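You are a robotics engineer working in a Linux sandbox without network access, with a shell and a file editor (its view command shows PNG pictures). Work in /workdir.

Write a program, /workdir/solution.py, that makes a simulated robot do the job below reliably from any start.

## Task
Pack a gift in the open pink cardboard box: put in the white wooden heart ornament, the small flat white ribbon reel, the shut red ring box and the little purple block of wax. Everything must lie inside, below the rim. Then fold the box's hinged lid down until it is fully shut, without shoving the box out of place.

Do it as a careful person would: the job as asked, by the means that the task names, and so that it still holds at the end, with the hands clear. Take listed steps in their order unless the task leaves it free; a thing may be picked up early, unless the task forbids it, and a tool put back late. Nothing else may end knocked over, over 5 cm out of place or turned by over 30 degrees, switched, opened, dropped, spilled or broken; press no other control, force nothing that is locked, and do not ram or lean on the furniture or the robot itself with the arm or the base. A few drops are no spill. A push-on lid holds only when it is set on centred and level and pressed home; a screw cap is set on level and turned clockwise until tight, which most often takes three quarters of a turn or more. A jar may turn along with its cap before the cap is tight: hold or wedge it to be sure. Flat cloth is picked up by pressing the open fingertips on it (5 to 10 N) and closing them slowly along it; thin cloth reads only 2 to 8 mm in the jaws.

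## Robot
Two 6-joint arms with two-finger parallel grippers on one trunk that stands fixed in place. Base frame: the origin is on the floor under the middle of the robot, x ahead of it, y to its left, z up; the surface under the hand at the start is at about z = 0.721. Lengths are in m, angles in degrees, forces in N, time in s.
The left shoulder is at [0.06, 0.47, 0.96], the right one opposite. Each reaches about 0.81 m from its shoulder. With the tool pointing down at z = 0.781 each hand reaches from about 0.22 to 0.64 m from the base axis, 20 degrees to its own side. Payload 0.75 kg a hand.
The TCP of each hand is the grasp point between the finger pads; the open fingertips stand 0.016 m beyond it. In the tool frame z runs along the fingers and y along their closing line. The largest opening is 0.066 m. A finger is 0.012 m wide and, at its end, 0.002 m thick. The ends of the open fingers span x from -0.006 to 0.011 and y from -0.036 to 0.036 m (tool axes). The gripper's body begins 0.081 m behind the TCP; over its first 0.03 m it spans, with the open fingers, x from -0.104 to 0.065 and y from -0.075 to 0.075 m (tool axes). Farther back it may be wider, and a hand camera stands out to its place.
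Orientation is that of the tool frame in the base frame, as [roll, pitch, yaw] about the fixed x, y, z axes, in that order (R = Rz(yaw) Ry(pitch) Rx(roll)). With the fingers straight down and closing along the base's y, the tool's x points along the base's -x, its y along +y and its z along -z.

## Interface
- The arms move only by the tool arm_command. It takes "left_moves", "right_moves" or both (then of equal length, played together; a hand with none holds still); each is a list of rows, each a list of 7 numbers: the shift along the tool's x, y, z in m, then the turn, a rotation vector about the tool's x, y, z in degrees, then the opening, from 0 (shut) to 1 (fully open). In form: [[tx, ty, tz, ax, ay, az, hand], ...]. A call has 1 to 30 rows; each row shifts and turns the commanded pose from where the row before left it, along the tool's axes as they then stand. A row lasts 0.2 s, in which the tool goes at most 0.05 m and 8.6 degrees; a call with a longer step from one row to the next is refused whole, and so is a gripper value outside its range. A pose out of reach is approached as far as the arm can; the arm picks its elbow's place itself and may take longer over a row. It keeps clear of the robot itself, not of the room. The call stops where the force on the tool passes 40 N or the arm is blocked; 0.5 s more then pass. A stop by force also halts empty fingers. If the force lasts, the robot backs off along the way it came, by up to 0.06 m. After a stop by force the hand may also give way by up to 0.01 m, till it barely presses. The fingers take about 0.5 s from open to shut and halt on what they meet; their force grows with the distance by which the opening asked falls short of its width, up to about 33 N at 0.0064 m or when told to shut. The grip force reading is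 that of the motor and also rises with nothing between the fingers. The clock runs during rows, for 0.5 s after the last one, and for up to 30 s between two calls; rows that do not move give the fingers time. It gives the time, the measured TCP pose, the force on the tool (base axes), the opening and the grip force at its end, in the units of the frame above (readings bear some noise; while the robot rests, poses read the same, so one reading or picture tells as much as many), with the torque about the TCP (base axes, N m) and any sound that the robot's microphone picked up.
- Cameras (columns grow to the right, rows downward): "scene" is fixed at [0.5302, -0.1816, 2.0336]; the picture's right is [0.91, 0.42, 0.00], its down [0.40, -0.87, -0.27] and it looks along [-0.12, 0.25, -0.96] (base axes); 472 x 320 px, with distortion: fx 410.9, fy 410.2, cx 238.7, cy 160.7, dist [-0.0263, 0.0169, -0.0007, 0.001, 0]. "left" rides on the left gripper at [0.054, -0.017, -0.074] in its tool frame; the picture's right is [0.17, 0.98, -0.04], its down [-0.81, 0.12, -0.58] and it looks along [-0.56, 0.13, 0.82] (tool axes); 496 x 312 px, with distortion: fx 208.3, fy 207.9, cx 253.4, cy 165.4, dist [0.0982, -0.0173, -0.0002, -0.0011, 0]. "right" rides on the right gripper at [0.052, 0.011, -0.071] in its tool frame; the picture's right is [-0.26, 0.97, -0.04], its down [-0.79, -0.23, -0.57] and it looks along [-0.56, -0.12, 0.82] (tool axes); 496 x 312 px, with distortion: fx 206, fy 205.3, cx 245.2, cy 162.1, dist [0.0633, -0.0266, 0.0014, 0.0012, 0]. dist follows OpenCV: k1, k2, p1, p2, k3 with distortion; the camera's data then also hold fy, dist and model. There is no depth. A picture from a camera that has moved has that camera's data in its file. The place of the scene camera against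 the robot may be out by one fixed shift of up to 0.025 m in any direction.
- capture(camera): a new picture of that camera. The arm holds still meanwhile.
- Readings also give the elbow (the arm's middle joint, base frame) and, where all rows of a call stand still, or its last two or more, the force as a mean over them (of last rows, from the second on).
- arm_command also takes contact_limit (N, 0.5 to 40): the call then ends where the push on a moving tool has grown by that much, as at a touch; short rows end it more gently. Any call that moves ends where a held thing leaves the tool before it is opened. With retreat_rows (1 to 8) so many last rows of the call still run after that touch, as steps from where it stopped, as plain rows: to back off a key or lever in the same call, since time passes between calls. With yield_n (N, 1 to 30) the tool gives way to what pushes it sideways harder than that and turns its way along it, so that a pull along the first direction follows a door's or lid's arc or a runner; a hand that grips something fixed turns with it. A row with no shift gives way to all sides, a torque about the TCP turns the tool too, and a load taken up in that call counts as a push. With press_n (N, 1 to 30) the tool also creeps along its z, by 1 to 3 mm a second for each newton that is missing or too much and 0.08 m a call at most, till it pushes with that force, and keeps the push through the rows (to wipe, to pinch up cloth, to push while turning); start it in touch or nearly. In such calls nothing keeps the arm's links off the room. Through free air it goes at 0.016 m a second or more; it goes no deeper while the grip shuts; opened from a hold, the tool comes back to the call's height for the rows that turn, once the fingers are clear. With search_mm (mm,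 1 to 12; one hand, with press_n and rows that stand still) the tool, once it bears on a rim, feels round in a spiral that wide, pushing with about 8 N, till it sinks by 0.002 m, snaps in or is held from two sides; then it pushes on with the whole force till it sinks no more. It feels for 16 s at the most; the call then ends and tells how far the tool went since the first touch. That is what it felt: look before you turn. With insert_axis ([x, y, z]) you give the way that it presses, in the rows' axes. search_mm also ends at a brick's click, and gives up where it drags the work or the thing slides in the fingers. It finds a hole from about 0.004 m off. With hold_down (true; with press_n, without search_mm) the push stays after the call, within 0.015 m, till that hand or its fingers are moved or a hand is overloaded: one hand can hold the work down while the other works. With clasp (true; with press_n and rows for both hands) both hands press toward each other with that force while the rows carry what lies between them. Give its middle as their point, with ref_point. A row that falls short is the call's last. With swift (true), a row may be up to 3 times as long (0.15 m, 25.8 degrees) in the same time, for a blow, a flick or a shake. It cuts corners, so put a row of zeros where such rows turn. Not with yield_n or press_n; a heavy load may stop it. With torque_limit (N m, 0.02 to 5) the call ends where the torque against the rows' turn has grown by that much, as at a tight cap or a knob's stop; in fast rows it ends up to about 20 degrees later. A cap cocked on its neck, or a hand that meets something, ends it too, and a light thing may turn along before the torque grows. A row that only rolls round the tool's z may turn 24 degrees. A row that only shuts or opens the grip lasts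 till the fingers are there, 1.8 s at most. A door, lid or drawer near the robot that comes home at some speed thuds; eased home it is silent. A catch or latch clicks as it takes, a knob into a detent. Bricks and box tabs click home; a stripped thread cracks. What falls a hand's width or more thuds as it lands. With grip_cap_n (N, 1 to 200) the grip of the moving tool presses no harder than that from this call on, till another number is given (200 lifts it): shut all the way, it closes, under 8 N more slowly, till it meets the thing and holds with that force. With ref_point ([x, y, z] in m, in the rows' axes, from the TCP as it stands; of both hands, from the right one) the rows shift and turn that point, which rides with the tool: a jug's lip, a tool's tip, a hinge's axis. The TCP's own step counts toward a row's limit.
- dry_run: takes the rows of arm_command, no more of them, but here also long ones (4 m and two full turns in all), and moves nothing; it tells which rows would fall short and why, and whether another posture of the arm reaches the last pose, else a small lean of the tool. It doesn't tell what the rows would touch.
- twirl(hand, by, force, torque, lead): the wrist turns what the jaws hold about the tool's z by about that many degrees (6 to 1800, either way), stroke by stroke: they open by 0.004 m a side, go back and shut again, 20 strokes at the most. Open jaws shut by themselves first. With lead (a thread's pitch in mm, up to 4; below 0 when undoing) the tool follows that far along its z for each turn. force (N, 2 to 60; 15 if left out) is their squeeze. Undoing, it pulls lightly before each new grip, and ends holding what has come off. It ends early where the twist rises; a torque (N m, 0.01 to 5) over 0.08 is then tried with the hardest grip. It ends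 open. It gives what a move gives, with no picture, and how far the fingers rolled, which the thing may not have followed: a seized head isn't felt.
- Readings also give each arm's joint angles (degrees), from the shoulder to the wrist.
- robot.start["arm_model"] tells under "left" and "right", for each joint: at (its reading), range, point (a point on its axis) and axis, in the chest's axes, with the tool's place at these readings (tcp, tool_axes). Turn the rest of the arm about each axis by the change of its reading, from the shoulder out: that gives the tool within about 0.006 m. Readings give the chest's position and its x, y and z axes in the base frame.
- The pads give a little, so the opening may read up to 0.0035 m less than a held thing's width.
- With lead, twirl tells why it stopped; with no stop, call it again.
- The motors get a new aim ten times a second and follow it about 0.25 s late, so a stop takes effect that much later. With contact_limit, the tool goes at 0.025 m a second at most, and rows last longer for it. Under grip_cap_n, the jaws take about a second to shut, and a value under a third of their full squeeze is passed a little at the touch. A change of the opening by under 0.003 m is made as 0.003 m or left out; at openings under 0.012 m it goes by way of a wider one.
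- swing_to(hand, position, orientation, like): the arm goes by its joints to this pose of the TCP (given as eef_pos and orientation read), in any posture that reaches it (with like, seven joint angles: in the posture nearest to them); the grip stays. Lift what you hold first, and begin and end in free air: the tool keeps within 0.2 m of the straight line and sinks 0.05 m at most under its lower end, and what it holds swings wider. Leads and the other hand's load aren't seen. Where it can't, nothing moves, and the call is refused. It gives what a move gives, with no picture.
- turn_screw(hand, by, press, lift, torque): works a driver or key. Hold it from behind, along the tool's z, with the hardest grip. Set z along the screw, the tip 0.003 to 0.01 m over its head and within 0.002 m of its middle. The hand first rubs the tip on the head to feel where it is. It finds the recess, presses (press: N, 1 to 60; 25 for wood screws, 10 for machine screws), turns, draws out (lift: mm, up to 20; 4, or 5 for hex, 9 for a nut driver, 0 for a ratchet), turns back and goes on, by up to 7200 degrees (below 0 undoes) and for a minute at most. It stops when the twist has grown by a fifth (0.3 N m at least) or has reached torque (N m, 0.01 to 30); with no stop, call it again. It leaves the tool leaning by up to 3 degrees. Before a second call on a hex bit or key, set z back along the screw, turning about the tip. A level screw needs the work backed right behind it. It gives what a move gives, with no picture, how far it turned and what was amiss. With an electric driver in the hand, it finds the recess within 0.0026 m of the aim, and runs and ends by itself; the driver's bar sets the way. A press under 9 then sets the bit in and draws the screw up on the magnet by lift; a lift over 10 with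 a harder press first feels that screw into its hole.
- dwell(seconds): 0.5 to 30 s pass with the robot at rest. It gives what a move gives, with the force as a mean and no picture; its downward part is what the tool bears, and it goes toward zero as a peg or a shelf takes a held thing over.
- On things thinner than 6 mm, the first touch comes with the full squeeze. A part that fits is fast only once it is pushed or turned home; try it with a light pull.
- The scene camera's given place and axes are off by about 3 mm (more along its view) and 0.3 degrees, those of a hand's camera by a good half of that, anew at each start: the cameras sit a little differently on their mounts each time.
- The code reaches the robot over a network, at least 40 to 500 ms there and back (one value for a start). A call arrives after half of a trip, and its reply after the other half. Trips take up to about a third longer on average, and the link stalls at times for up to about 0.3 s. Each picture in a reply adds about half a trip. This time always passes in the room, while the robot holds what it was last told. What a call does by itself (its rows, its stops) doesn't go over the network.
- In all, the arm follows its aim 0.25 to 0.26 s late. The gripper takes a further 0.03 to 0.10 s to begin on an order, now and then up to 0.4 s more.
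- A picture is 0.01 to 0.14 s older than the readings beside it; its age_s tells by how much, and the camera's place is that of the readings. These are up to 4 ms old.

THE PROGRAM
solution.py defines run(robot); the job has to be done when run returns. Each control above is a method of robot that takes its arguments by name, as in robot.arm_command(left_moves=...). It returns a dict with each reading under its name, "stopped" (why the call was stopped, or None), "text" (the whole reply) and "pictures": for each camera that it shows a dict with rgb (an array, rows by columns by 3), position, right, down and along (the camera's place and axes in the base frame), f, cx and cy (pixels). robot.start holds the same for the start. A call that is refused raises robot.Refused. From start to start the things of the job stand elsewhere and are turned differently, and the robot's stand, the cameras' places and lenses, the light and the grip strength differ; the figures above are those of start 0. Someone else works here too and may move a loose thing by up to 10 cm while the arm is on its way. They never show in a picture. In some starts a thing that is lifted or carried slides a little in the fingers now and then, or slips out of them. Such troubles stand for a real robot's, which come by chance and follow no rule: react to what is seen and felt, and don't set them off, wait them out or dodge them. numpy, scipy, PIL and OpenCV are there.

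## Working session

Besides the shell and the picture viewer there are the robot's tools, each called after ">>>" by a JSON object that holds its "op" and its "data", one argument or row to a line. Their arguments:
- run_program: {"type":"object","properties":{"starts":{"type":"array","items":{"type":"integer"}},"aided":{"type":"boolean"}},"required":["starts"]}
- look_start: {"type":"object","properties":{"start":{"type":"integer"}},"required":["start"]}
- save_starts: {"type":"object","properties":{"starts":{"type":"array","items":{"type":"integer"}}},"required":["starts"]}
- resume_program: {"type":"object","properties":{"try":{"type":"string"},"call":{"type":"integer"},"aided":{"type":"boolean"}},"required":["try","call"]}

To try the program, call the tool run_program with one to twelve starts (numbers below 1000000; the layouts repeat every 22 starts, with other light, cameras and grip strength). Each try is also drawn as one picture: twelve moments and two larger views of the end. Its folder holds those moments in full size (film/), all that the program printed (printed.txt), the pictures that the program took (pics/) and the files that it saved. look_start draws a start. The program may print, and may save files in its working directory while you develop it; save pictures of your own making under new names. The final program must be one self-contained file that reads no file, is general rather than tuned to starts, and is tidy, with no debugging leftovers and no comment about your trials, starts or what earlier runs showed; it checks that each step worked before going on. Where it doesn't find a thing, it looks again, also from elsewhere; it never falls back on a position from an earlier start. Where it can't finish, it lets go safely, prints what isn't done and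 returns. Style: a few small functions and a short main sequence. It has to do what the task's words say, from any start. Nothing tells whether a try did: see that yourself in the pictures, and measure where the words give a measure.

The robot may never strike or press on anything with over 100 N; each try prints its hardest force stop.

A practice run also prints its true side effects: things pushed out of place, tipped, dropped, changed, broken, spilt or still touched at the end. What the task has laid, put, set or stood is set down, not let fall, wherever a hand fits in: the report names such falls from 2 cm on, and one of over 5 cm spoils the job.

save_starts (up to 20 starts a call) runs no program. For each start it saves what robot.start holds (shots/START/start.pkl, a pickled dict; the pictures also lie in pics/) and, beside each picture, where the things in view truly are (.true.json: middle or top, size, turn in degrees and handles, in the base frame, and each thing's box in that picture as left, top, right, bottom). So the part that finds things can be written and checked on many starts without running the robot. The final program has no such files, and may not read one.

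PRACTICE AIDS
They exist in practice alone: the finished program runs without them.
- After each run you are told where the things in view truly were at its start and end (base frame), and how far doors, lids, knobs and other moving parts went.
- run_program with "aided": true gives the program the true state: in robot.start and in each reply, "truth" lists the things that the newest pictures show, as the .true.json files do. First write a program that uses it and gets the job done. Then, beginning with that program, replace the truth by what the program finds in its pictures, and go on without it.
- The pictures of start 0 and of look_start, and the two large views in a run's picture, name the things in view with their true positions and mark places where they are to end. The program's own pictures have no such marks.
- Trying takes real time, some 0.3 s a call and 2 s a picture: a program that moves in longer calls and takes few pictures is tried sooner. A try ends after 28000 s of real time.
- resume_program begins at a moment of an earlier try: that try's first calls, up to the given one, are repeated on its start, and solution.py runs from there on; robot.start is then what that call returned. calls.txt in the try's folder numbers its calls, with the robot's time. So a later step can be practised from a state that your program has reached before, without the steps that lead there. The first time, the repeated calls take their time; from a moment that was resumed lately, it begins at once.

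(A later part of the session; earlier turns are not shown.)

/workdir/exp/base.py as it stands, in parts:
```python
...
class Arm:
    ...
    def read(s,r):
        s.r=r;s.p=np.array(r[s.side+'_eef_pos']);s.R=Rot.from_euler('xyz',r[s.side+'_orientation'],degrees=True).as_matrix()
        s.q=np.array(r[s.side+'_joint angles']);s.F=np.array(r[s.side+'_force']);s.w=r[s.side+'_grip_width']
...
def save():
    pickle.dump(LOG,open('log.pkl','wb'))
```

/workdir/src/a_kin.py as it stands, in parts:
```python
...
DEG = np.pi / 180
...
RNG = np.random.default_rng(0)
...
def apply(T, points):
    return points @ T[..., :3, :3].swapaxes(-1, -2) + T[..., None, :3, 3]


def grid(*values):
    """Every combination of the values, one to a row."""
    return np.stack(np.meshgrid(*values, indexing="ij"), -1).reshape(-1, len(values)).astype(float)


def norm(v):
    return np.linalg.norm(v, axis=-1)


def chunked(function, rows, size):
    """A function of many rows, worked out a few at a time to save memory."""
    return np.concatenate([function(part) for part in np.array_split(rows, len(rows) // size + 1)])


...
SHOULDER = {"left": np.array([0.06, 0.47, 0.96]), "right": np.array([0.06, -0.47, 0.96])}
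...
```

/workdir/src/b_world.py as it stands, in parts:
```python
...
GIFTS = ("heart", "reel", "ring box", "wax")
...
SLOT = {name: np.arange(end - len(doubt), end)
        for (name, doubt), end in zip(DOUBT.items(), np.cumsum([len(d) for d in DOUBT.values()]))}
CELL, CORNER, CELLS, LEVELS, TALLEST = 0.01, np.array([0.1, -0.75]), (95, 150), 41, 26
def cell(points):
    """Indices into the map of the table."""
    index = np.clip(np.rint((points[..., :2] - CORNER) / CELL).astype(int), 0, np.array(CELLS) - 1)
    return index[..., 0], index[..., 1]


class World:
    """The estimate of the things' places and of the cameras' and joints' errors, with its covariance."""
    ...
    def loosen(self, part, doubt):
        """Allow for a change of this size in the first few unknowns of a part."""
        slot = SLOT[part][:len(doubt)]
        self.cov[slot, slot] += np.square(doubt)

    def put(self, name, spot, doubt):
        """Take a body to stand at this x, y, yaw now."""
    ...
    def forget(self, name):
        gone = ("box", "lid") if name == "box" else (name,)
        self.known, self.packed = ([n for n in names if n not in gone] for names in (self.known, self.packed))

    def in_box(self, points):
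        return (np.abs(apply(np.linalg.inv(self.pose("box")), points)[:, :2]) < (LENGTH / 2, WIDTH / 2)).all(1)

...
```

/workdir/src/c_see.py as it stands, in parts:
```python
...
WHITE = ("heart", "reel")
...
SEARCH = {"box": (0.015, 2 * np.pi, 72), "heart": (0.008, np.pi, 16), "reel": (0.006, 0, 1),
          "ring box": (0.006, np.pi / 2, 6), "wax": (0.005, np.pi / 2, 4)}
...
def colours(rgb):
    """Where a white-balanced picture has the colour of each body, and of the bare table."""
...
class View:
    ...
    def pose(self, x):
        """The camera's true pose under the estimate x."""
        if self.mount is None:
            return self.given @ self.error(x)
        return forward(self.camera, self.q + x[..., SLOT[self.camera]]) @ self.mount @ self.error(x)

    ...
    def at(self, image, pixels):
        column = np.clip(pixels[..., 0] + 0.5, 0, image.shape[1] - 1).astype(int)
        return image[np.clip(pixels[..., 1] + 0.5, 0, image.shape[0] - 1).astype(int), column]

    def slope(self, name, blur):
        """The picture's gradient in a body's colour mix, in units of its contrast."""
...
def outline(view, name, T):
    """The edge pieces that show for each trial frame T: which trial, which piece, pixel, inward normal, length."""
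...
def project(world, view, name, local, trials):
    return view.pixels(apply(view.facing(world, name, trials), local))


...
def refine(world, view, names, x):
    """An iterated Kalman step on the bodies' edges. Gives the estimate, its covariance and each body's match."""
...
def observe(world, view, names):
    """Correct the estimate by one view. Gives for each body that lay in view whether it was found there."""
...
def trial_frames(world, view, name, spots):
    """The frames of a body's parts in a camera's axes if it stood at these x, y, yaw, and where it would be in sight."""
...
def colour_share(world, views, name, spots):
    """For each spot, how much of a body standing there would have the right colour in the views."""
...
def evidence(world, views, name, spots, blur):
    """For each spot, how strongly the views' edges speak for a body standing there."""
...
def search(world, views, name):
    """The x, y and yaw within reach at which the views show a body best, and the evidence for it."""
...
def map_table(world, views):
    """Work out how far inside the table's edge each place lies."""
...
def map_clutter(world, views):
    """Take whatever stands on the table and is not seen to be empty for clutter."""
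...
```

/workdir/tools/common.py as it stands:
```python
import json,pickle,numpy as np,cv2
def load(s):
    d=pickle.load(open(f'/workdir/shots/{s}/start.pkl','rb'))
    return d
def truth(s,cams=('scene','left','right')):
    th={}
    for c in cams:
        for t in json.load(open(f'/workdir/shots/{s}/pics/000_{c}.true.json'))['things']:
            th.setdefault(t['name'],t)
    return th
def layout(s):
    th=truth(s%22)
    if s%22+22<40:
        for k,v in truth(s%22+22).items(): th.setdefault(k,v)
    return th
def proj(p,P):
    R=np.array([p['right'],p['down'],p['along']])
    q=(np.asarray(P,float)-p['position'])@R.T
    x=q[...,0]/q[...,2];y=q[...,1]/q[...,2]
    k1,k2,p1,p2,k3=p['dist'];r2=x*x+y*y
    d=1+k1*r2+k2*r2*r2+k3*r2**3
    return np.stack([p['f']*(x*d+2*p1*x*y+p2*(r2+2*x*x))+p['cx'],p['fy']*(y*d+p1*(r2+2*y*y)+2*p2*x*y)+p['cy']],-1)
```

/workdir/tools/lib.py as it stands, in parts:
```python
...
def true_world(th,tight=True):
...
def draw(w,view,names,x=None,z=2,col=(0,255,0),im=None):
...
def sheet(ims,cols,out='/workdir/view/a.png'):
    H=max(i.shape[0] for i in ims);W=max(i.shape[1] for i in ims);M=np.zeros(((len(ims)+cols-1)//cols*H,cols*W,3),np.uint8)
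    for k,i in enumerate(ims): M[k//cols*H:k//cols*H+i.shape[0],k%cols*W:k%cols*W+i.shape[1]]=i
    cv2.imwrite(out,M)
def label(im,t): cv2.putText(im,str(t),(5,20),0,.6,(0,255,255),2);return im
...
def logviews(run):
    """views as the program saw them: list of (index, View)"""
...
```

>>> {"op": "run_program", "data": {
  "starts": [0,1,2,3,4,5,6,7,8,9,10]
}}

```text
start 0: the program ran to its end; ended at 62 s after 22 calls; force stops 0; side effects: none; picture: runs/009_start0/film.png
truly, at the start (base frame, m): heart ornament middle [0.322, -0.046, 0.763], turned -33.0 degrees; shoe box middle [0.645, 0.192, 0.769], turned 164.0 degrees; ribbon reel middle [0.294, 0.062, 0.728], turned 72.0 degrees; ring box middle [0.426, 0.257, 0.731], turned 92.0 degrees; wax melt middle [0.308, 0.285, 0.728], turned -173.0 degrees; shoe box lid middle [0.599, 0.032, 0.967], turned to 98.0 degrees (shut 0.0, open 105.0); punch lever middle [0.34, -0.246, 0.919], turned to -0.0 degrees (shut 0.0, open 35.0); punch ram middle [0.339, -0.197, 0.81], slid to -0.0 (shut 0.0, open 0.016)
truly, at the end (base frame, m): heart ornament middle [0.322, -0.046, 0.763], turned -33.0 degrees; shoe box middle [0.645, 0.192, 0.769], turned 164.0 degrees; ribbon reel middle [0.294, 0.062, 0.728], turned 72.0 degrees; ring box middle [0.426, 0.257, 0.731], turned 92.0 degrees; wax melt middle [0.308, 0.285, 0.728], turned -173.0 degrees; shoe box lid middle [0.599, 0.032, 0.967], turned to 98.0 degrees (shut 0.0, open 105.0); punch lever middle [0.34, -0.246, 0.919], turned to -0.0 degrees (shut 0.0, open 35.0)
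truly, parts that move: shoe box lid turns from 0 (shut) to 105 (open) degrees: 98 at the start, 98 to 98 on the way, 98 at the end; punch lever turns from 0 (shut) to 35 (open) degrees: -0 at the start, -0 to -0 on the way, -0 at the end; punch ram slides from 0 (shut) to 16 (open) mm: -0 at the start, -0 to -0 on the way, -0 at the end; ring box lid turns from 0 (shut) to 105 (open) degrees: -0 at the start, -0 to -0 on the way, -0 at the end; label printer lid turns from 0 (shut) to 105 (open) degrees: -0 at the start, -0 to -0 on the way, -0 at the end; counting money box lid turns from 0 (shut) to 105 (open) degrees: -0 at the start, -0 to -0 on the way, -0 at the end; label printer power button slides from 0 (shut) to 3 (open) mm: -0 at the start, -0 to -0 on the way, -0 at the end; label printer print button slides from 0 (shut) to 3 (open) mm: -0 at the start, -0 to -0 on the way, -0 at the end
 2 5 1 4 5 2 2 2!l 0.07

start 1: the program ran to its end; ended at 63 s after 21 calls; force stops 0; side effects: none; picture: runs/009_start1/film.png
truly, at the start (base frame, m): heart ornament middle [0.675, -0.159, 0.761], turned -116.0 degrees; shoe box middle [0.651, 0.133, 0.767], turned 152.0 degrees; ribbon reel middle [0.609, -0.132, 0.727], turned 39.0 degrees; ring box middle [0.472, -0.031, 0.73], turned -174.0 degrees; wax melt middle [0.433, 0.155, 0.727], turned -154.0 degrees; shoe box lid middle [0.564, -0.031, 0.962], turned to 105.0 degrees (shut 0.0, open 105.0)
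truly, at the end (base frame, m): heart ornament middle [0.675, -0.159, 0.761], turned -116.0 degrees; shoe box middle [0.651, 0.133, 0.767], turned 152.0 degrees; ribbon reel middle [0.609, -0.132, 0.727], turned 39.0 degrees; ring box middle [0.472, -0.031, 0.73], turned -174.0 degrees; wax melt middle [0.433, 0.155, 0.727], turned -154.0 degrees; shoe box lid middle [0.564, -0.031, 0.962], turned to 105.0 degrees (shut 0.0, open 105.0)
truly, parts that move: shoe box lid turns from 0 (shut) to 105 (open) degrees: 105 at the start, 105 to 105 on the way, 105 at the end; ring box lid turns from 0 (shut) to 105 (open) degrees: -0 at the start, -0 to -0 on the way, -0 at the end; punch lever turns from 0 (shut) to 35 (open) degrees: -0 at the start, -0 to -0 on the way, -0 at the end; punch ram slides from 0 (shut) to 16 (open) mm: -0 at the start, -0 to -0 on the way, -0 at the end; label printer lid turns from 0 (shut) to 105 (open) degrees: -0 at the start, -0 to -0 on the way, -0 at the end; label printer print button slides from 0 (shut) to 3 (open) mm: -0 at the start, -0 to -0 on the way, -0 at the end; counting money box lid turns from 0 (shut) to 105 (open) degrees: -0 at the start, -0 to -0 on the way, -0 at the end
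 4!f 1 5 4 8 3 1 1!l 0.08

start 2: the program ran to its end; ended at 56 s after 22 calls; force stops 0; side effects: none; picture: runs/009_start2/film.png
truly, at the start (base frame, m): heart ornament middle [0.637, -0.179, 0.767], turned -173.0 degrees; shoe box middle [0.578, 0.15, 0.773], turned 160.0 degrees; ribbon reel middle [0.529, -0.142, 0.732], turned 165.0 degrees; ring box middle [0.461, -0.027, 0.735], turned -93.0 degrees; wax melt middle [0.407, 0.019, 0.732], turned 145.0 degrees; shoe box lid middle [0.516, -0.025, 0.967], turned to 105.0 degrees (shut 0.0, open 105.0)
truly, at the end (base frame, m): heart ornament middle [0.637, -0.179, 0.767], turned -173.0 degrees; shoe box middle [0.578, 0.15, 0.773], turned 160.0 degrees; ribbon reel middle [0.529, -0.142, 0.732], turned 165.0 degrees; ring box middle [0.461, -0.027, 0.735], turned -93.0 degrees; wax melt middle [0.407, 0.019, 0.732], turned 145.0 degrees; shoe box lid middle [0.516, -0.025, 0.967], turned to 105.0 degrees (shut 0.0, open 105.0)
truly, parts that move: shoe box lid turns from 0 (shut) to 105 (open) degrees: 105 at the start, 105 to 105 on the way, 105 at the end; ring box lid turns from 0 (shut) to 105 (open) degrees: -0 at the start, -0 to -0 on the way, -0 at the end; punch lever turns from 0 (shut) to 35 (open) degrees: -0 at the start, -0 to -0 on the way, -0 at the end; punch ram slides from 0 (shut) to 16 (open) mm: -0 at the start, -0 to -0 on the way, -0 at the end; label printer lid turns from 0 (shut) to 105 (open) degrees: -0 at the start, -0 to -0 on the way, -0 at the end; counting money box lid turns from 0 (shut) to 105 (open) degrees: -0 at the start, -0 to -0 on the way, -0 at the end; label printer power button slides from 0 (shut) to 3 (open) mm: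 -0 at the start, -0 to -0 on the way, -0 at the end; label printer print button slides from 0 (shut) to 3 (open) mm: -0 at the start, -0 to -0 on the way, -0 at the end
 4!l 2 2 5 6 1 1 1!l!r!w 0.07

start 3: the program ran to its end; ended at 58 s after 21 calls; force stops 0; side effects: none; picture: runs/009_start3/film.png
truly, at the start (base frame, m): heart ornament middle [0.304, -0.205, 0.754], turned -34.0 degrees; shoe box middle [0.566, 0.026, 0.76], turned -140.0 degrees; ribbon reel middle [0.284, -0.124, 0.719], turned -13.0 degrees; ring box middle [0.306, 0.006, 0.722], turned 65.0 degrees; wax melt middle [0.29, 0.141, 0.719], turned -40.0 degrees; shoe box lid middle [0.685, -0.116, 0.955], turned to 105.0 degrees (shut 0.0, open 105.0); punch lever middle [0.326, -0.447, 0.91], turned to -0.0 degrees (shut 0.0, open 35.0)
truly, at the end (base frame, m): heart ornament middle [0.304, -0.205, 0.754], turned -34.0 degrees; shoe box middle [0.566, 0.026, 0.76], turned -140.0 degrees; ribbon reel middle [0.284, -0.124, 0.719], turned -13.0 degrees; ring box middle [0.306, 0.006, 0.722], turned 65.0 degrees; wax melt middle [0.29, 0.141, 0.719], turned -40.0 degrees; shoe box lid middle [0.685, -0.116, 0.955], turned to 105.0 degrees (shut 0.0, open 105.0); punch lever middle [0.326, -0.447, 0.91], turned to -0.0 degrees (shut 0.0, open 35.0); punch ram middle [0.327, -0.399, 0.801], slid to -0.0 (shut 0.0, open 0.016)
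truly, parts that move: shoe box lid turns from 0 (shut) to 105 (open) degrees: 105 at the start, 105 to 105 on the way, 105 at the end; punch lever turns from 0 (shut) to 35 (open) degrees: -0 at the start, -0 to -0 on the way, -0 at the end; punch ram slides from 0 (shut) to 16 (open) mm: -0 at the start, -0 to -0 on the way, -0 at the end; ring box lid turns from 0 (shut) to 105 (open) degrees: -0 at the start, -0 to -0 on the way, -0 at the end; label printer lid turns from 0 (shut) to 105 (open) degrees: -0 at the start, -0 to -0 on the way, -0 at the end; counting money box lid turns from 0 (shut) to 105 (open) degrees: -0 at the start, -0 to -0 on the way, -0 at the end; bobble remover power slides from 0 (shut) to 14 (open) mm: -0 at the start, -0 to -0 on the way, -0 at the end; cordless clothes steamer power slides from 0 (shut) to 14 (open) mm: 0 at the start, 0 to 0 on the way, 0 at the end
 3 4 3 1 6!l 2!l 4 3 0.07

start 4: the program ran to its end; ended at 51 s after 21 calls; force stops 0; side effects: none; picture: runs/009_start4/film.png
truly, at the start (base frame, m): heart ornament middle [0.548, 0.078, 0.757], turned -125.0 degrees; shoe box middle [0.448, 0.37, 0.763], turned -81.0 degrees; ribbon reel middle [0.404, 0.036, 0.723], turned 15.0 degrees; ring box middle [0.338, 0.092, 0.726], turned -55.0 degrees; wax melt middle [0.246, 0.199, 0.723], turned 41.0 degrees; shoe box lid middle [0.631, 0.398, 0.958], turned to 105.0 degrees (shut 0.0, open 105.0)
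truly, at the end (base frame, m): heart ornament middle [0.548, 0.078, 0.757], turned -125.0 degrees; shoe box middle [0.448, 0.37, 0.763], turned -81.0 degrees; ribbon reel middle [0.404, 0.036, 0.723], turned 15.0 degrees; ring box middle [0.338, 0.092, 0.726], turned -55.0 degrees; wax melt middle [0.246, 0.199, 0.723], turned 41.0 degrees; shoe box lid middle [0.631, 0.398, 0.958], turned to 105.0 degrees (shut 0.0, open 105.0)
truly, parts that move: shoe box lid turns from 0 (shut) to 105 (open) degrees: 105 at the start, 105 to 105 on the way, 105 at the end; ring box lid turns from 0 (shut) to 105 (open) degrees: -0 at the start, -0 to -0 on the way, -0 at the end; label printer lid turns from 0 (shut) to 105 (open) degrees: -0 at the start, -0 to -0 on the way, -0 at the end; punch lever turns from 0 (shut) to 35 (open) degrees: -0 at the start, -0 to -0 on the way, -0 at the end; counting money box lid turns from 0 (shut) to 105 (open) degrees: -0 at the start, -0 to -0 on the way, -0 at the end; punch ram slides from 0 (shut) to 16 (open) mm: -0 at the start, -0 to -0 on the way, -0 at the end; label printer print button slides from 0 (shut) to 3 (open) mm: -0 at the start, -0 to -0 on the way, -0 at the end; bobble remover power slides from 0 (shut) to 14 (open) mm: -0 at the start, -0 to -0 on the way, -0 at the end
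 3 1 3!w 1 6 2 2 1 0.05

start 5: the program ran to its end; ended at 60 s after 21 calls; force stops 0; side effects: none; picture: runs/009_start5/film.png
truly, at the start (base frame, m): heart ornament middle [0.363, -0.282, 0.759], turned 25.0 degrees; shoe box middle [0.513, 0.028, 0.765], turned -16.0 degrees; ribbon reel middle [0.44, -0.176, 0.724], turned 29.0 degrees; ring box middle [0.306, -0.105, 0.727], turned -155.0 degrees; wax melt middle [0.353, 0.059, 0.724], turned 158.0 degrees; shoe box lid middle [0.56, 0.195, 0.962], turned to 100.5 degrees (shut 0.0, open 105.0); punch lever middle [0.304, -0.492, 0.915], turned to -0.0 degrees (shut 0.0, open 35.0)
truly, at the end (base frame, m): heart ornament middle [0.363, -0.282, 0.759], turned 25.0 degrees; shoe box middle [0.513, 0.028, 0.765], turned -16.0 degrees; ribbon reel middle [0.44, -0.176, 0.724], turned 29.0 degrees; ring box middle [0.306, -0.105, 0.727], turned -155.0 degrees; wax melt middle [0.353, 0.059, 0.724], turned 158.0 degrees; shoe box lid middle [0.56, 0.195, 0.962], turned to 100.5 degrees (shut 0.0, open 105.0); punch lever middle [0.304, -0.492, 0.915], turned to -0.0 degrees (shut 0.0, open 35.0); punch ram middle [0.309, -0.444, 0.805], slid to -0.0 (shut 0.0, open 0.016)
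truly, parts that move: shoe box lid turns from 0 (shut) to 105 (open) degrees: 100.5 at the start, 100.5 to 100.5 on the way, 100.5 at the end; punch lever turns from 0 (shut) to 35 (open) degrees: -0 at the start, -0 to -0 on the way, -0 at the end; punch ram slides from 0 (shut) to 16 (open) mm: -0 at the start, -0 to -0 on the way, -0 at the end; ring box lid turns from 0 (shut) to 105 (open) degrees: -0 at the start, -0 to -0 on the way, -0 at the end; label printer lid turns from 0 (shut) to 105 (open) degrees: -0 at the start, -0 to -0 on the way, -0 at the end; counting money box lid turns from 0 (shut) to 105 (open) degrees: -0 at the start, -0 to -0 on the way, -0 at the end; bobble remover power slides from 0 (shut) to 14 (open) mm: -0 at the start, -0 to -0 on the way, -0 at the end; label printer power button slides from 0 (shut) to 3 (open) mm: -0 at the start, -0 to -0 on the way, -0 at the end
 3 2 1 4 4 2 3 2 0.04

start 6: the program ran to its end; ended at 63 s after 24 calls; force stops 0; side effects: none; picture: runs/009_start6/film.png
truly, at the start (base frame, m): heart ornament middle [0.696, -0.197, 0.768], turned -151.0 degrees; shoe box middle [0.606, 0.147, 0.774], turned 164.0 degrees; ribbon reel middle [0.41, 0.03, 0.734], turned 61.0 degrees; ring box middle [0.434, -0.058, 0.737], turned 177.0 degrees; wax melt middle [0.592, -0.168, 0.734], turned 46.0 degrees; shoe box lid middle [0.56, -0.013, 0.973], turned to 97.7 degrees (shut 0.0, open 105.0)
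truly, at the end (base frame, m): heart ornament middle [0.696, -0.197, 0.768], turned -151.0 degrees; shoe box middle [0.606, 0.147, 0.774], turned 164.0 degrees; ribbon reel middle [0.41, 0.03, 0.734], turned 61.0 degrees; ring box middle [0.434, -0.058, 0.737], turned 177.0 degrees; wax melt middle [0.592, -0.168, 0.734], turned 46.0 degrees; shoe box lid middle [0.56, -0.013, 0.973], turned to 97.7 degrees (shut 0.0, open 105.0)
truly, parts that move: shoe box lid turns from 0 (shut) to 105 (open) degrees: 97.7 at the start, 97.7 to 97.7 on the way, 97.7 at the end; ring box lid turns from 0 (shut) to 105 (open) degrees: -0 at the start, -0 to -0 on the way, -0 at the end; left armrest turns from 0 (shut) to 90 (open) degrees: -0 at the start, -0 to -0 on the way, -0 at the end; punch lever turns from 0 (shut) to 35 (open) degrees: -0 at the start, -0 to -0 on the way, -0 at the end; label printer lid turns from 0 (shut) to 105 (open) degrees: -0 at the start, -0 to -0 on the way, -0 at the end; counting money box lid turns from 0 (shut) to 105 (open) degrees: -0 at the start, -0 to -0 on the way, -0 at the end; punch ram slides from 0 (shut) to 16 (open) mm: -0 at the start, -0 to -0 on the way, -0 at the end
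 4 2 3 2 8!l 2 2 2 0.07

start 7: the program ran to its end; ended at 61 s after 22 calls; force stops 0; side effects: none; picture: runs/009_start7/film.png
truly, at the start (base frame, m): heart ornament middle [0.469, -0.269, 0.764], turned -156.0 degrees; shoe box middle [0.559, -0.014, 0.77], turned -33.0 degrees; ribbon reel middle [0.35, 0.086, 0.729], turned 158.0 degrees; ring box middle [0.35, -0.028, 0.732], turned -40.0 degrees; wax melt middle [0.305, -0.119, 0.729], turned -84.0 degrees; shoe box lid middle [0.659, 0.142, 0.965], turned to 105.0 degrees (shut 0.0, open 105.0); punch lever middle [0.305, -0.464, 0.92], turned to -0.0 degrees (shut 0.0, open 35.0)
truly, at the end (base frame, m): heart ornament middle [0.469, -0.269, 0.764], turned -156.0 degrees; shoe box middle [0.559, -0.014, 0.77], turned -33.0 degrees; ribbon reel middle [0.35, 0.086, 0.729], turned 158.0 degrees; ring box middle [0.35, -0.028, 0.732], turned -40.0 degrees; wax melt middle [0.305, -0.119, 0.729], turned -84.0 degrees; shoe box lid middle [0.659, 0.142, 0.965], turned to 105.0 degrees (shut 0.0, open 105.0); punch lever middle [0.305, -0.464, 0.92], turned to -0.0 degrees (shut 0.0, open 35.0); punch ram middle [0.31, -0.415, 0.811], slid to -0.0 (shut 0.0, open 0.016)
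truly, parts that move: shoe box lid turns from 0 (shut) to 105 (open) degrees: 105 at the start, 105 to 105 on the way, 105 at the end; punch lever turns from 0 (shut) to 35 (open) degrees: -0 at the start, -0 to -0 on the way, -0 at the end; punch ram slides from 0 (shut) to 16 (open) mm: -0 at the start, -0 to -0 on the way, -0 at the end; ring box lid turns from 0 (shut) to 105 (open) degrees: -0 at the start, -0 to -0 on the way, -0 at the end; counting money box lid turns from 0 (shut) to 105 (open) degrees: -0 at the start, -0 to -0 on the way, -0 at the end; label printer lid turns from 0 (shut) to 105 (open) degrees: -0 at the start, -0 to -0 on the way, -0 at the end; bobble remover power slides from 0 (shut) to 14 (open) mm: -0 at the start, -0 to -0 on the way, -0 at the end; label printer print button slides from 0 (shut) to 3 (open) mm: -0 at the start, -0 to -0 on the way, -0 at the end
 4 3 2 1 6 1 2 1!l 0.07

start 8: the program ran to its end; ended at 52 s after 21 calls; force stops 0; side effects: none; picture: runs/009_start8/film.png
truly, at the start (base frame, m): heart ornament middle [0.432, -0.192, 0.766], turned -16.0 degrees; shoe box middle [0.536, -0.042, 0.773], turned 60.0 degrees; ribbon reel middle [0.356, -0.101, 0.732], turned 167.0 degrees; ring box middle [0.427, 0.174, 0.735], turned -22.0 degrees; wax melt middle [0.313, 0.181, 0.732], turned 85.0 degrees; shoe box lid middle [0.388, 0.042, 0.971], turned to 99.0 degrees (shut 0.0, open 105.0); punch lever middle [0.318, -0.399, 0.923], turned to -0.0 degrees (shut 0.0, open 35.0); punch ram middle [0.318, -0.351, 0.813], slid to -0.0 (shut 0.0, open 0.016); leather punch press middle [0.318, -0.388, 0.786], turned 0.0 degrees; label printer lid middle [0.444, -0.291, 0.795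], turned to -0.0 degrees (shut 0.0, open 105.0); leather tab middle [0.407, -0.461, 0.727], turned 0.0 degrees
truly, at the end (base frame, m): heart ornament middle [0.432, -0.192, 0.766], turned -16.0 degrees; shoe box middle [0.536, -0.042, 0.773], turned 60.0 degrees; ribbon reel middle [0.356, -0.101, 0.732], turned 167.0 degrees; ring box middle [0.427, 0.174, 0.735], turned -22.0 degrees; wax melt middle [0.313, 0.181, 0.732], turned 85.0 degrees; shoe box lid middle [0.388, 0.042, 0.971], turned to 99.0 degrees (shut 0.0, open 105.0); punch lever middle [0.318, -0.399, 0.923], turned to -0.0 degrees (shut 0.0, open 35.0)
truly, parts that move: shoe box lid turns from 0 (shut) to 105 (open) degrees: 99 at the start, 99 to 99 on the way, 99 at the end; punch lever turns from 0 (shut) to 35 (open) degrees: -0 at the start, -0 to -0 on the way, -0 at the end; punch ram slides from 0 (shut) to 16 (open) mm: -0 at the start, -0 to -0 on the way, -0 at the end; label printer lid turns from 0 (shut) to 105 (open) degrees: -0 at the start, -0 to -0 on the way, -0 at the end; ring box lid turns from 0 (shut) to 105 (open) degrees: -0 at the start, -0 to -0 on the way, -0 at the end; counting money box lid turns from 0 (shut) to 105 (open) degrees: -0 at the start, -0 to -0 on the way, -0 at the end; label printer power button slides from 0 (shut) to 3 (open) mm: -0 at the start, -0 to -0 on the way, -0 at the end; bobble remover power slides from 0 (shut) to 14 (open) mm: -0 at the start, -0 to -0 on the way, -0 at the end
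 6 1 1!l 1 4 4 2 3 0.10

start 9: the program ran to its end; ended at 47 s after 22 calls; force stops 0; side effects: none; picture: runs/009_start9/film.png
truly, at the start (base frame, m): heart ornament middle [0.466, -0.068, 0.762], turned -173.0 degrees; shoe box middle [0.643, 0.187, 0.768], turned -31.0 degrees; ribbon reel middle [0.304, 0.055, 0.727], turned 147.0 degrees; wax melt middle [0.312, 0.265, 0.727], turned -37.0 degrees; shoe box lid middle [0.732, 0.338, 0.965], turned to 101.4 degrees (shut 0.0, open 105.0); punch lever middle [0.326, -0.272, 0.918], turned to -0.0 degrees (shut 0.0, open 35.0)
truly, at the end (base frame, m): heart ornament middle [0.466, -0.068, 0.762], turned -173.0 degrees; shoe box middle [0.643, 0.187, 0.768], turned -31.0 degrees; ribbon reel middle [0.304, 0.055, 0.727], turned 147.0 degrees; ring box middle [0.308, 0.196, 0.73], turned 87.0 degrees; wax melt middle [0.312, 0.265, 0.727], turned -37.0 degrees; shoe box lid middle [0.732, 0.338, 0.965], turned to 101.4 degrees (shut 0.0, open 105.0); punch lever middle [0.326, -0.272, 0.918], turned to -0.0 degrees (shut 0.0, open 35.0)
truly, parts that move: shoe box lid turns from 0 (shut) to 105 (open) degrees: 101.4 at the start, 101.4 to 101.4 on the way, 101.4 at the end; punch lever turns from 0 (shut) to 35 (open) degrees: -0 at the start, -0 to -0 on the way, -0 at the end; ring box lid turns from 0 (shut) to 105 (open) degrees: -0 at the start, -0 to -0 on the way, -0 at the end; label printer lid turns from 0 (shut) to 105 (open) degrees: -0 at the start, -0 to -0 on the way, -0 at the end; counting money box lid turns from 0 (shut) to 105 (open) degrees: -0 at the start, -0 to -0 on the way, -0 at the end; punch ram slides from 0 (shut) to 16 (open) mm: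 -0 at the start, -0 to -0 on the way, -0 at the end; label printer print button slides from 0 (shut) to 3 (open) mm: -0 at the start, -0 to -0 on the way, -0 at the end; label printer power button slides from 0 (shut) to 3 (open) mm: -0 at the start, -0 to -0 on the way, -0 at the end
 4 4 1 2 3 3 3 3 0.12

start 10: the program ran to its end; ended at 59 s after 23 calls; force stops 0; side effects: none; picture: runs/009_start10/film.png
truly, at the start (base frame, m): heart ornament middle [0.296, -0.324, 0.765], turned 180.0 degrees; shoe box middle [0.592, -0.135, 0.772], turned 25.0 degrees; ribbon reel middle [0.293, -0.162, 0.731], turned 118.0 degrees; ring box middle [0.262, -0.024, 0.734], turned 141.0 degrees; wax melt middle [0.319, 0.124, 0.731], turned 134.0 degrees; shoe box lid middle [0.52, 0.022, 0.969], turned to 99.9 degrees (shut 0.0, open 105.0); punch lever middle [0.268, -0.512, 0.922], turned to -0.0 degrees (shut 0.0, open 35.0)
truly, at the end (base frame, m): heart ornament middle [0.296, -0.324, 0.765], turned 180.0 degrees; shoe box middle [0.592, -0.135, 0.772], turned 25.0 degrees; ribbon reel middle [0.293, -0.162, 0.731], turned 118.0 degrees; ring box middle [0.262, -0.024, 0.734], turned 141.0 degrees; wax melt middle [0.319, 0.124, 0.731], turned 134.0 degrees; shoe box lid middle [0.52, 0.022, 0.969], turned to 99.9 degrees (shut 0.0, open 105.0); punch lever middle [0.268, -0.512, 0.922], turned to -0.0 degrees (shut 0.0, open 35.0); punch ram middle [0.273, -0.464, 0.812], slid to -0.0 (shut 0.0, open 0.016); label printer lid middle [0.406, -0.405, 0.794], turned to -0.0 degrees (shut 0.0, open 105.0); leather punch press middle [0.269, -0.501, 0.785], turned -6.0 degrees
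truly, parts that move: shoe box lid turns from 0 (shut) to 105 (open) degrees: 99.9 at the start, 99.9 to 99.9 on the way, 99.9 at the end; punch lever turns from 0 (shut) to 35 (open) degrees: -0 at the start, -0 to -0 on the way, -0 at the end; punch ram slides from 0 (shut) to 16 (open) mm: -0 at the start, -0 to -0 on the way, -0 at the end; label printer lid turns from 0 (shut) to 105 (open) degrees: -0 at the start, -0 to -0 on the way, -0 at the end; ring box lid turns from 0 (shut) to 105 (open) degrees: -0 at the start, -0 to -0 on the way, -0 at the end; counting money box lid turns from 0 (shut) to 105 (open) degrees: -0 at the start, -0 to -0 on the way, -0 at the end; bobble remover power slides from 0 (shut) to 14 (open) mm: -0 at the start, -0 to -0 on the way, -0 at the end; label printer print button slides from 0 (shut) to 3 (open) mm: -0 at the start, -0 to -0 on the way, -0 at the end
 5!l 5 3 6 3 3 8 2 0.06
```

```bash
cd /workdir && cat >> tools/lib.py <<'E'
def run_truth(run):
    s=int(run.split('start')[1]);return true_world(layout(s))
def err(w,tw,n):
    e=w.x[SLOT[n]]-tw.x[SLOT[n]];per={'box':2*np.pi,'heart':np.pi,'reel':1e-9}.get(n,np.pi/2)
    return f'{e[0]*1e3:4.1f} {e[1]*1e3:4.1f} {((e[2]+per/2)%per-per/2)/DEG:4.1f}'
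E
cat > /tmp/s1.py <<'E'
exec(open('/workdir/tools/lib.py').read())
for s in sys.argv[1:]:
    run=f'009_start{s}';vs=logviews(run)[:9];w=World();tw=run_truth(run)
    for name in ("box","ring box","wax"):
        spot,score=search(w,vs[:1],name);w.put(name,spot,[.03,.03,.1]);w.x,w.cov,m=refine(w,vs[0],[name]+["lid"]*(name=="box"),w.x)
    line=''
    for v in vs[1:]:
        w.loosen(v.camera,np.full(6,.05*DEG));f=observe(w,v,w.known+['fingers']);line+=''.join(f'!{v.i}'+n[0] for n in f if not f[n])
    map_table(w,vs);t=time.time()
    line+=f" box {err(w,tw,'box')} tab {(w.x-tw.x)[0]*1e3:.1f} lid {(w.x-tw.x)[1]/DEG:.1f} sc {w.x[SLOT['box'][3]]*100:.1f}"
    for n in ('reel','heart'):
        spot,sc=search(w,vs,n);w.put(n,spot,[.01,.01,.1]);line+=f" |{n} {sc:.1f} {err(w,tw,n)}"
    print(s,line,f'{time.time()-t:.0f}s');pickle.dump(w.__dict__,open(f'/tmp/w{s}.pkl','wb'))
E
export OMP_NUM_THREADS=1; (python3 /tmp/s1.py 0 1 2 3 4 5 > /tmp/o1 2>&1 & python3 /tmp/s1.py 6 7 8 9 10 > /tmp/o2 2>&1; wait); cat /tmp/o1 /tmp/o2
```

```text
0 !21l box -2.6  1.2  0.0 tab -2.9 lid 0.4 sc 0.4 |reel 23.9 -4.6  0.1 -0.0 |heart 25.1 124.8 -47.5 34.4 21s
1 !5f!20l box  3.7  3.2  0.6 tab -4.9 lid 0.4 sc -0.2 |reel 33.0  5.5  3.1 -0.0 |heart 21.3 -126.1 180.4 87.4 18s
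2 !5l!21l!21r!21w box -5.4 -9.6 -0.1 tab -9.1 lid -0.2 sc 0.5 |reel 21.6 -10.7 -9.0  0.0 |heart 27.9  4.4 -184.2 -63.1 17s
3 !14l!16l box -9.0  1.8  0.4 tab -0.1 lid 0.4 sc -0.2 |reel 26.0 -7.2 -0.5 -0.0 |heart 31.4 -8.8  1.3  1.7 25s
4 !9w box  6.1  0.5 -0.2 tab -1.7 lid -0.5 sc 0.5 |reel 35.7  4.9 -1.8  0.0 |heart 34.7  7.3 -0.7 -0.1 27s
5  box  0.7 -2.5  0.0 tab -3.5 lid -0.1 sc 0.3 |reel 54.6 -0.1 -3.2 -0.0 |heart 38.3 -1.0 -2.3 -3.0 20s
6 !16l box  1.9 -1.0 -0.1 tab -0.8 lid 0.5 sc 0.1 |reel 50.5  1.4 -2.0  0.0 |heart 43.8  0.6 -2.0 -0.9 26s
7 !20l box -3.1  7.8  0.7 tab -1.8 lid -1.2 sc -0.6 |reel 25.3 -5.5  6.2 -0.0 |heart 49.3 -0.3  6.1  1.0 27s
8 !9l box  2.5  5.5  0.6 tab 2.6 lid 0.2 sc -0.2 |reel 23.6  2.6  5.2  0.0 |heart 25.9  3.4  3.8  1.0 25s
9  box -3.7  4.1  0.5 tab -4.9 lid -0.8 sc 0.5 |reel 23.7 -5.5  1.5 -0.0 |heart 37.4 -6.2  2.1 -1.2 26s
10 !5l box -2.4  5.9  0.2 tab -0.3 lid -0.4 sc -0.2 |reel 30.8 -0.6  1.4 -0.0 |heart 36.9  1.3  3.0 -0.2 21s
```

```bash
cd /workdir && cat > /tmp/s2.py <<'E'
exec(open('/workdir/tools/lib.py').read())
ims=[]
for s in sys.argv[1:]:
    run=f'009_start{s}';vs=logviews(run)[:9];w=World();w.__dict__=pickle.load(open(f'/tmp/w{s}.pkl','rb'));tw=run_truth(run)
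    false=w.x[SLOT['heart']][:3].copy();true=tw.x[SLOT['heart']][:3]+np.r_[(w.x-tw.x)[SLOT['reel']][:2],0]
    for spot in (true,false):
        w.x[SLOT['heart'][:3]]=spot
        for v in vs:
            im=draw(w,v,['heart'],z=3);c=project(w,v,'heart',np.array([[0,0,.04]]),w.x)[0]*3
            ims.append(label(cv2.getRectSubPix(im,(170,170),tuple(map(float,c))),f"{evidence(w,[v],'heart',spot[None],1.2)[0]:.1f}"))
sheet(ims,9)
E
python3 /tmp/s2.py 0 1 2
```

```text
(no output)
```

View /workdir/view/a.png

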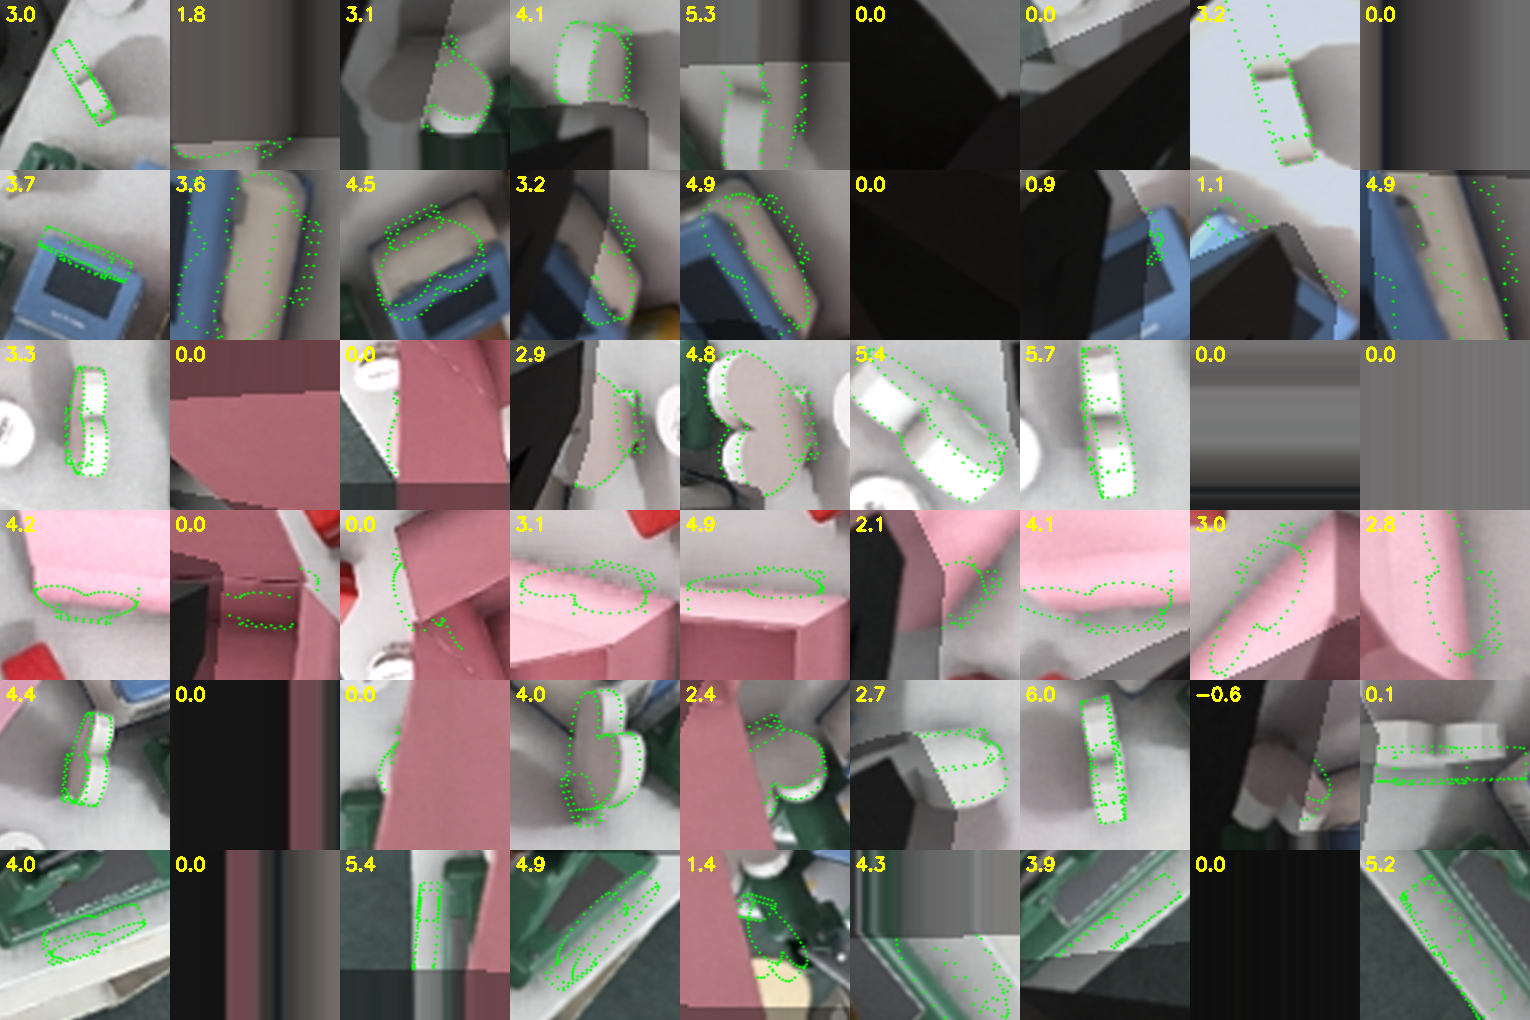

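```bash
cd /workdir && cat > /tmp/s3.py <<'E'
exec(open('/workdir/tools/lib.py').read())
K=float(sys.argv[1]);POW=float(sys.argv[2]);CH=float(sys.argv[3]);INS=float(sys.argv[4]);COL=float(sys.argv[5])
def ridge(view,name,blur):
    key=('r',name in WHITE or name,blur)
    if key not in view.slopes:
        s=view.slope(name,blur);n=int(2*blur+1)*2+1;m=norm(s);top=cv2.dilate(m,np.ones((n,n),np.uint8))
        view.slopes[key]=s*((m/(top+1e-6))**(POW-1)/(1+top))[...,None]
    return view.slopes[key]
IN={'heart':np.array([(sx*x,0,z) for sx in(-1,1) for x,z in((33,62),(22,70),(20,55),(30,45),(8,50),(16,38),(5,25))])/1e3,'reel':np.c_[np.cos(np.arange(8)*np.pi/4)*.021,np.sin(np.arange(8)*np.pi/4)*.021,np.full(8,.014)]}
def evidence(world,views,name,spots,blur):
    total=np.zeros(len(spots))
    for view in views:
        parts,sight=trial_frames(world,view,name,spots)
        for part,T in parts.items():
            trial,_,pixels,inward,length=outline(view,part,T)
            length=np.minimum(length,12)*view.at(view.open,pixels)*sight[trial]
            s=view.at(ridge(view,part,blur),pixels)
            fit=np.maximum(abs((s*inward).sum(-1))-K*abs(s[:,0]*inward[:,1]-s[:,1]*inward[:,0]),0)
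            seen=np.bincount(trial,length,len(spots))
            px=view.pixels(apply(T,IN[name]));sh=view.at(view.open,px)
            wrong=(sh*~view.at(view.colours[name],px)).sum(1)/(sh.sum(1)+1)
            eye=np.linalg.inv(T)[:,:3,3];face=abs(eye[:,1 if name=='heart' else 2])/norm(eye)>.35
            busy=face*(sh*norm(view.at(ridge(view,part,blur),px))).sum(1)/(sh.sum(1)+1)
            total+=(np.bincount(trial,length*(fit-CH),len(spots))-seen*(COL*wrong+INS*busy))/np.sqrt(seen+20)
    return total
out=[]
for s in range(11):
    run=f'009_start{s}';vs=logviews(run)[:9];w=World();w.__dict__=pickle.load(open(f'/tmp/w{s}.pkl','rb'));tw=run_truth(run)
    name='heart';true=tw.x[SLOT[name]][:3]+np.r_[(w.x-tw.x)[SLOT['reel']][:2],0];w.forget(name)
    step,period,turns=SEARCH[name]
    try: spots=np.load(f'/tmp/sp{s}.npy')
    except Exception:
        xy=grid(np.arange(.18,.85,step),np.arange(-.65,.65,step));xy=xy[np.min([norm(xy-sh[:2]) for sh in SHOULDER.values()],0)<.78]
        xy=xy[(w.inland[cell(xy)]>.005)&~w.in_box(np.c_[xy,xy[:,0]])]
        spots=np.c_[np.repeat(xy,turns,0),np.tile(np.arange(turns)*period/turns,len(xy))]
        spots=spots[chunked(lambda p:colour_share(w,vs,name,p),spots,20000)>.7]
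        sc=chunked(lambda p:evidence(w,vs,name,p,2),spots,2000);n0=len(spots);spots=spots[np.argsort(-sc)[:3000]];np.save(f'/tmp/sp{s}.npy',spots)
    res=[]
    for sel in (norm(spots[:,:2]-true[:2])<.02,norm(spots[:,:2]-true[:2])>.05):
        sp=spots[sel];r=[]
        for width,blur in ((0,2),(.5,1.2),(.25,.8),(.12,.8)):
            if width: sp=np.r_[sp,(sp[:,None]+RNG.normal(size=(len(sp),30,3))*width*np.array([step,step,period/turns])).reshape(-1,3)]
            sc=chunked(lambda p:evidence(w,vs,name,p,blur),sp,2000);sp=sp[np.argsort(-sc)[:30]];r.append(sc.max())
        res.append(r)
    out.append([res[0][0],res[1][0],res[0][-1],res[1][-1]])
print(sys.argv[1:]);print(np.array(out).T.round(0))
E
export OMP_NUM_THREADS=1; time python3 /tmp/s3.py 2 2 0.1 0.3 0.5;  (python3 /tmp/s3.py 2 2 0.1 0 0.5 > /tmp/o1 2>&1 & python3 /tmp/s3.py 1 1 0.2 0.3 0.5 > /tmp/o2 2>&1; wait); cat /tmp/o1 /tmp/o2;  (python3 /tmp/s3.py 2 2 0.1 0.3 0 > /tmp/o1 2>&1 & python3 /tmp/s3.py 2 1 0.15 0.6 1 > /tmp/o2 2>&1; wait); cat /tmp/o1 /tmp/o2
```

```text
Traceback (most recent call last):
  File "/tmp/s3.py", line 43, in <module>
    sc=chunked(lambda p:evidence(w,vs,name,p,blur),sp,2000);sp=sp[np.argsort(-sc)[:30]];r.append(sc.max())
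                                                                                                 ~~~~~~^^
ValueError: zero-size array to reduction operation maximum which has no identity
Traceback (most recent call last):
  File "/tmp/s3.py", line 43, in <module>
    sc=chunked(lambda p:evidence(w,vs,name,p,blur),sp,2000);sp=sp[np.argsort(-sc)[:30]];r.append(sc.max())
                                                                                                 ~~~~~~^^
ValueError: zero-size array to reduction operation maximum which has no identity
Traceback (most recent call last):
  File "/tmp/s3.py", line 43, in <module>
    sc=chunked(lambda p:evidence(w,vs,name,p,blur),sp,2000);sp=sp[np.argsort(-sc)[:30]];r.append(sc.max())
                                                                                                 ~~~~~~^^
ValueError: zero-size array to reduction operation maximum which has no identity
Traceback (most recent call last):
  File "/tmp/s3.py", line 43, in <module>
    sc=chunked(lambda p:evidence(w,vs,name,p,blur),sp,2000);sp=sp[np.argsort(-sc)[:30]];r.append(sc.max())
                                                                                                 ~~~~~~^^
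ValueError: zero-size array to reduction operation maximum which has no identityTraceback (most recent call last):
  File "/tmp/s3.py", line 43, in <module>
    sc=chunked(lambda p:evidence(w,vs,name,p,blur),sp,2000);sp=sp[np.argsort(-sc)[:30]];r.append(sc.max())
                                                                                                 ~~~~~~^^
    return umr_maximum(a, axis, None, out, keepdims, initial, where)
ValueError: zero-size array to reduction operation maximum which has no identity

real	2m40.920s
user	2m39.381s
sys	0m0.506s
```

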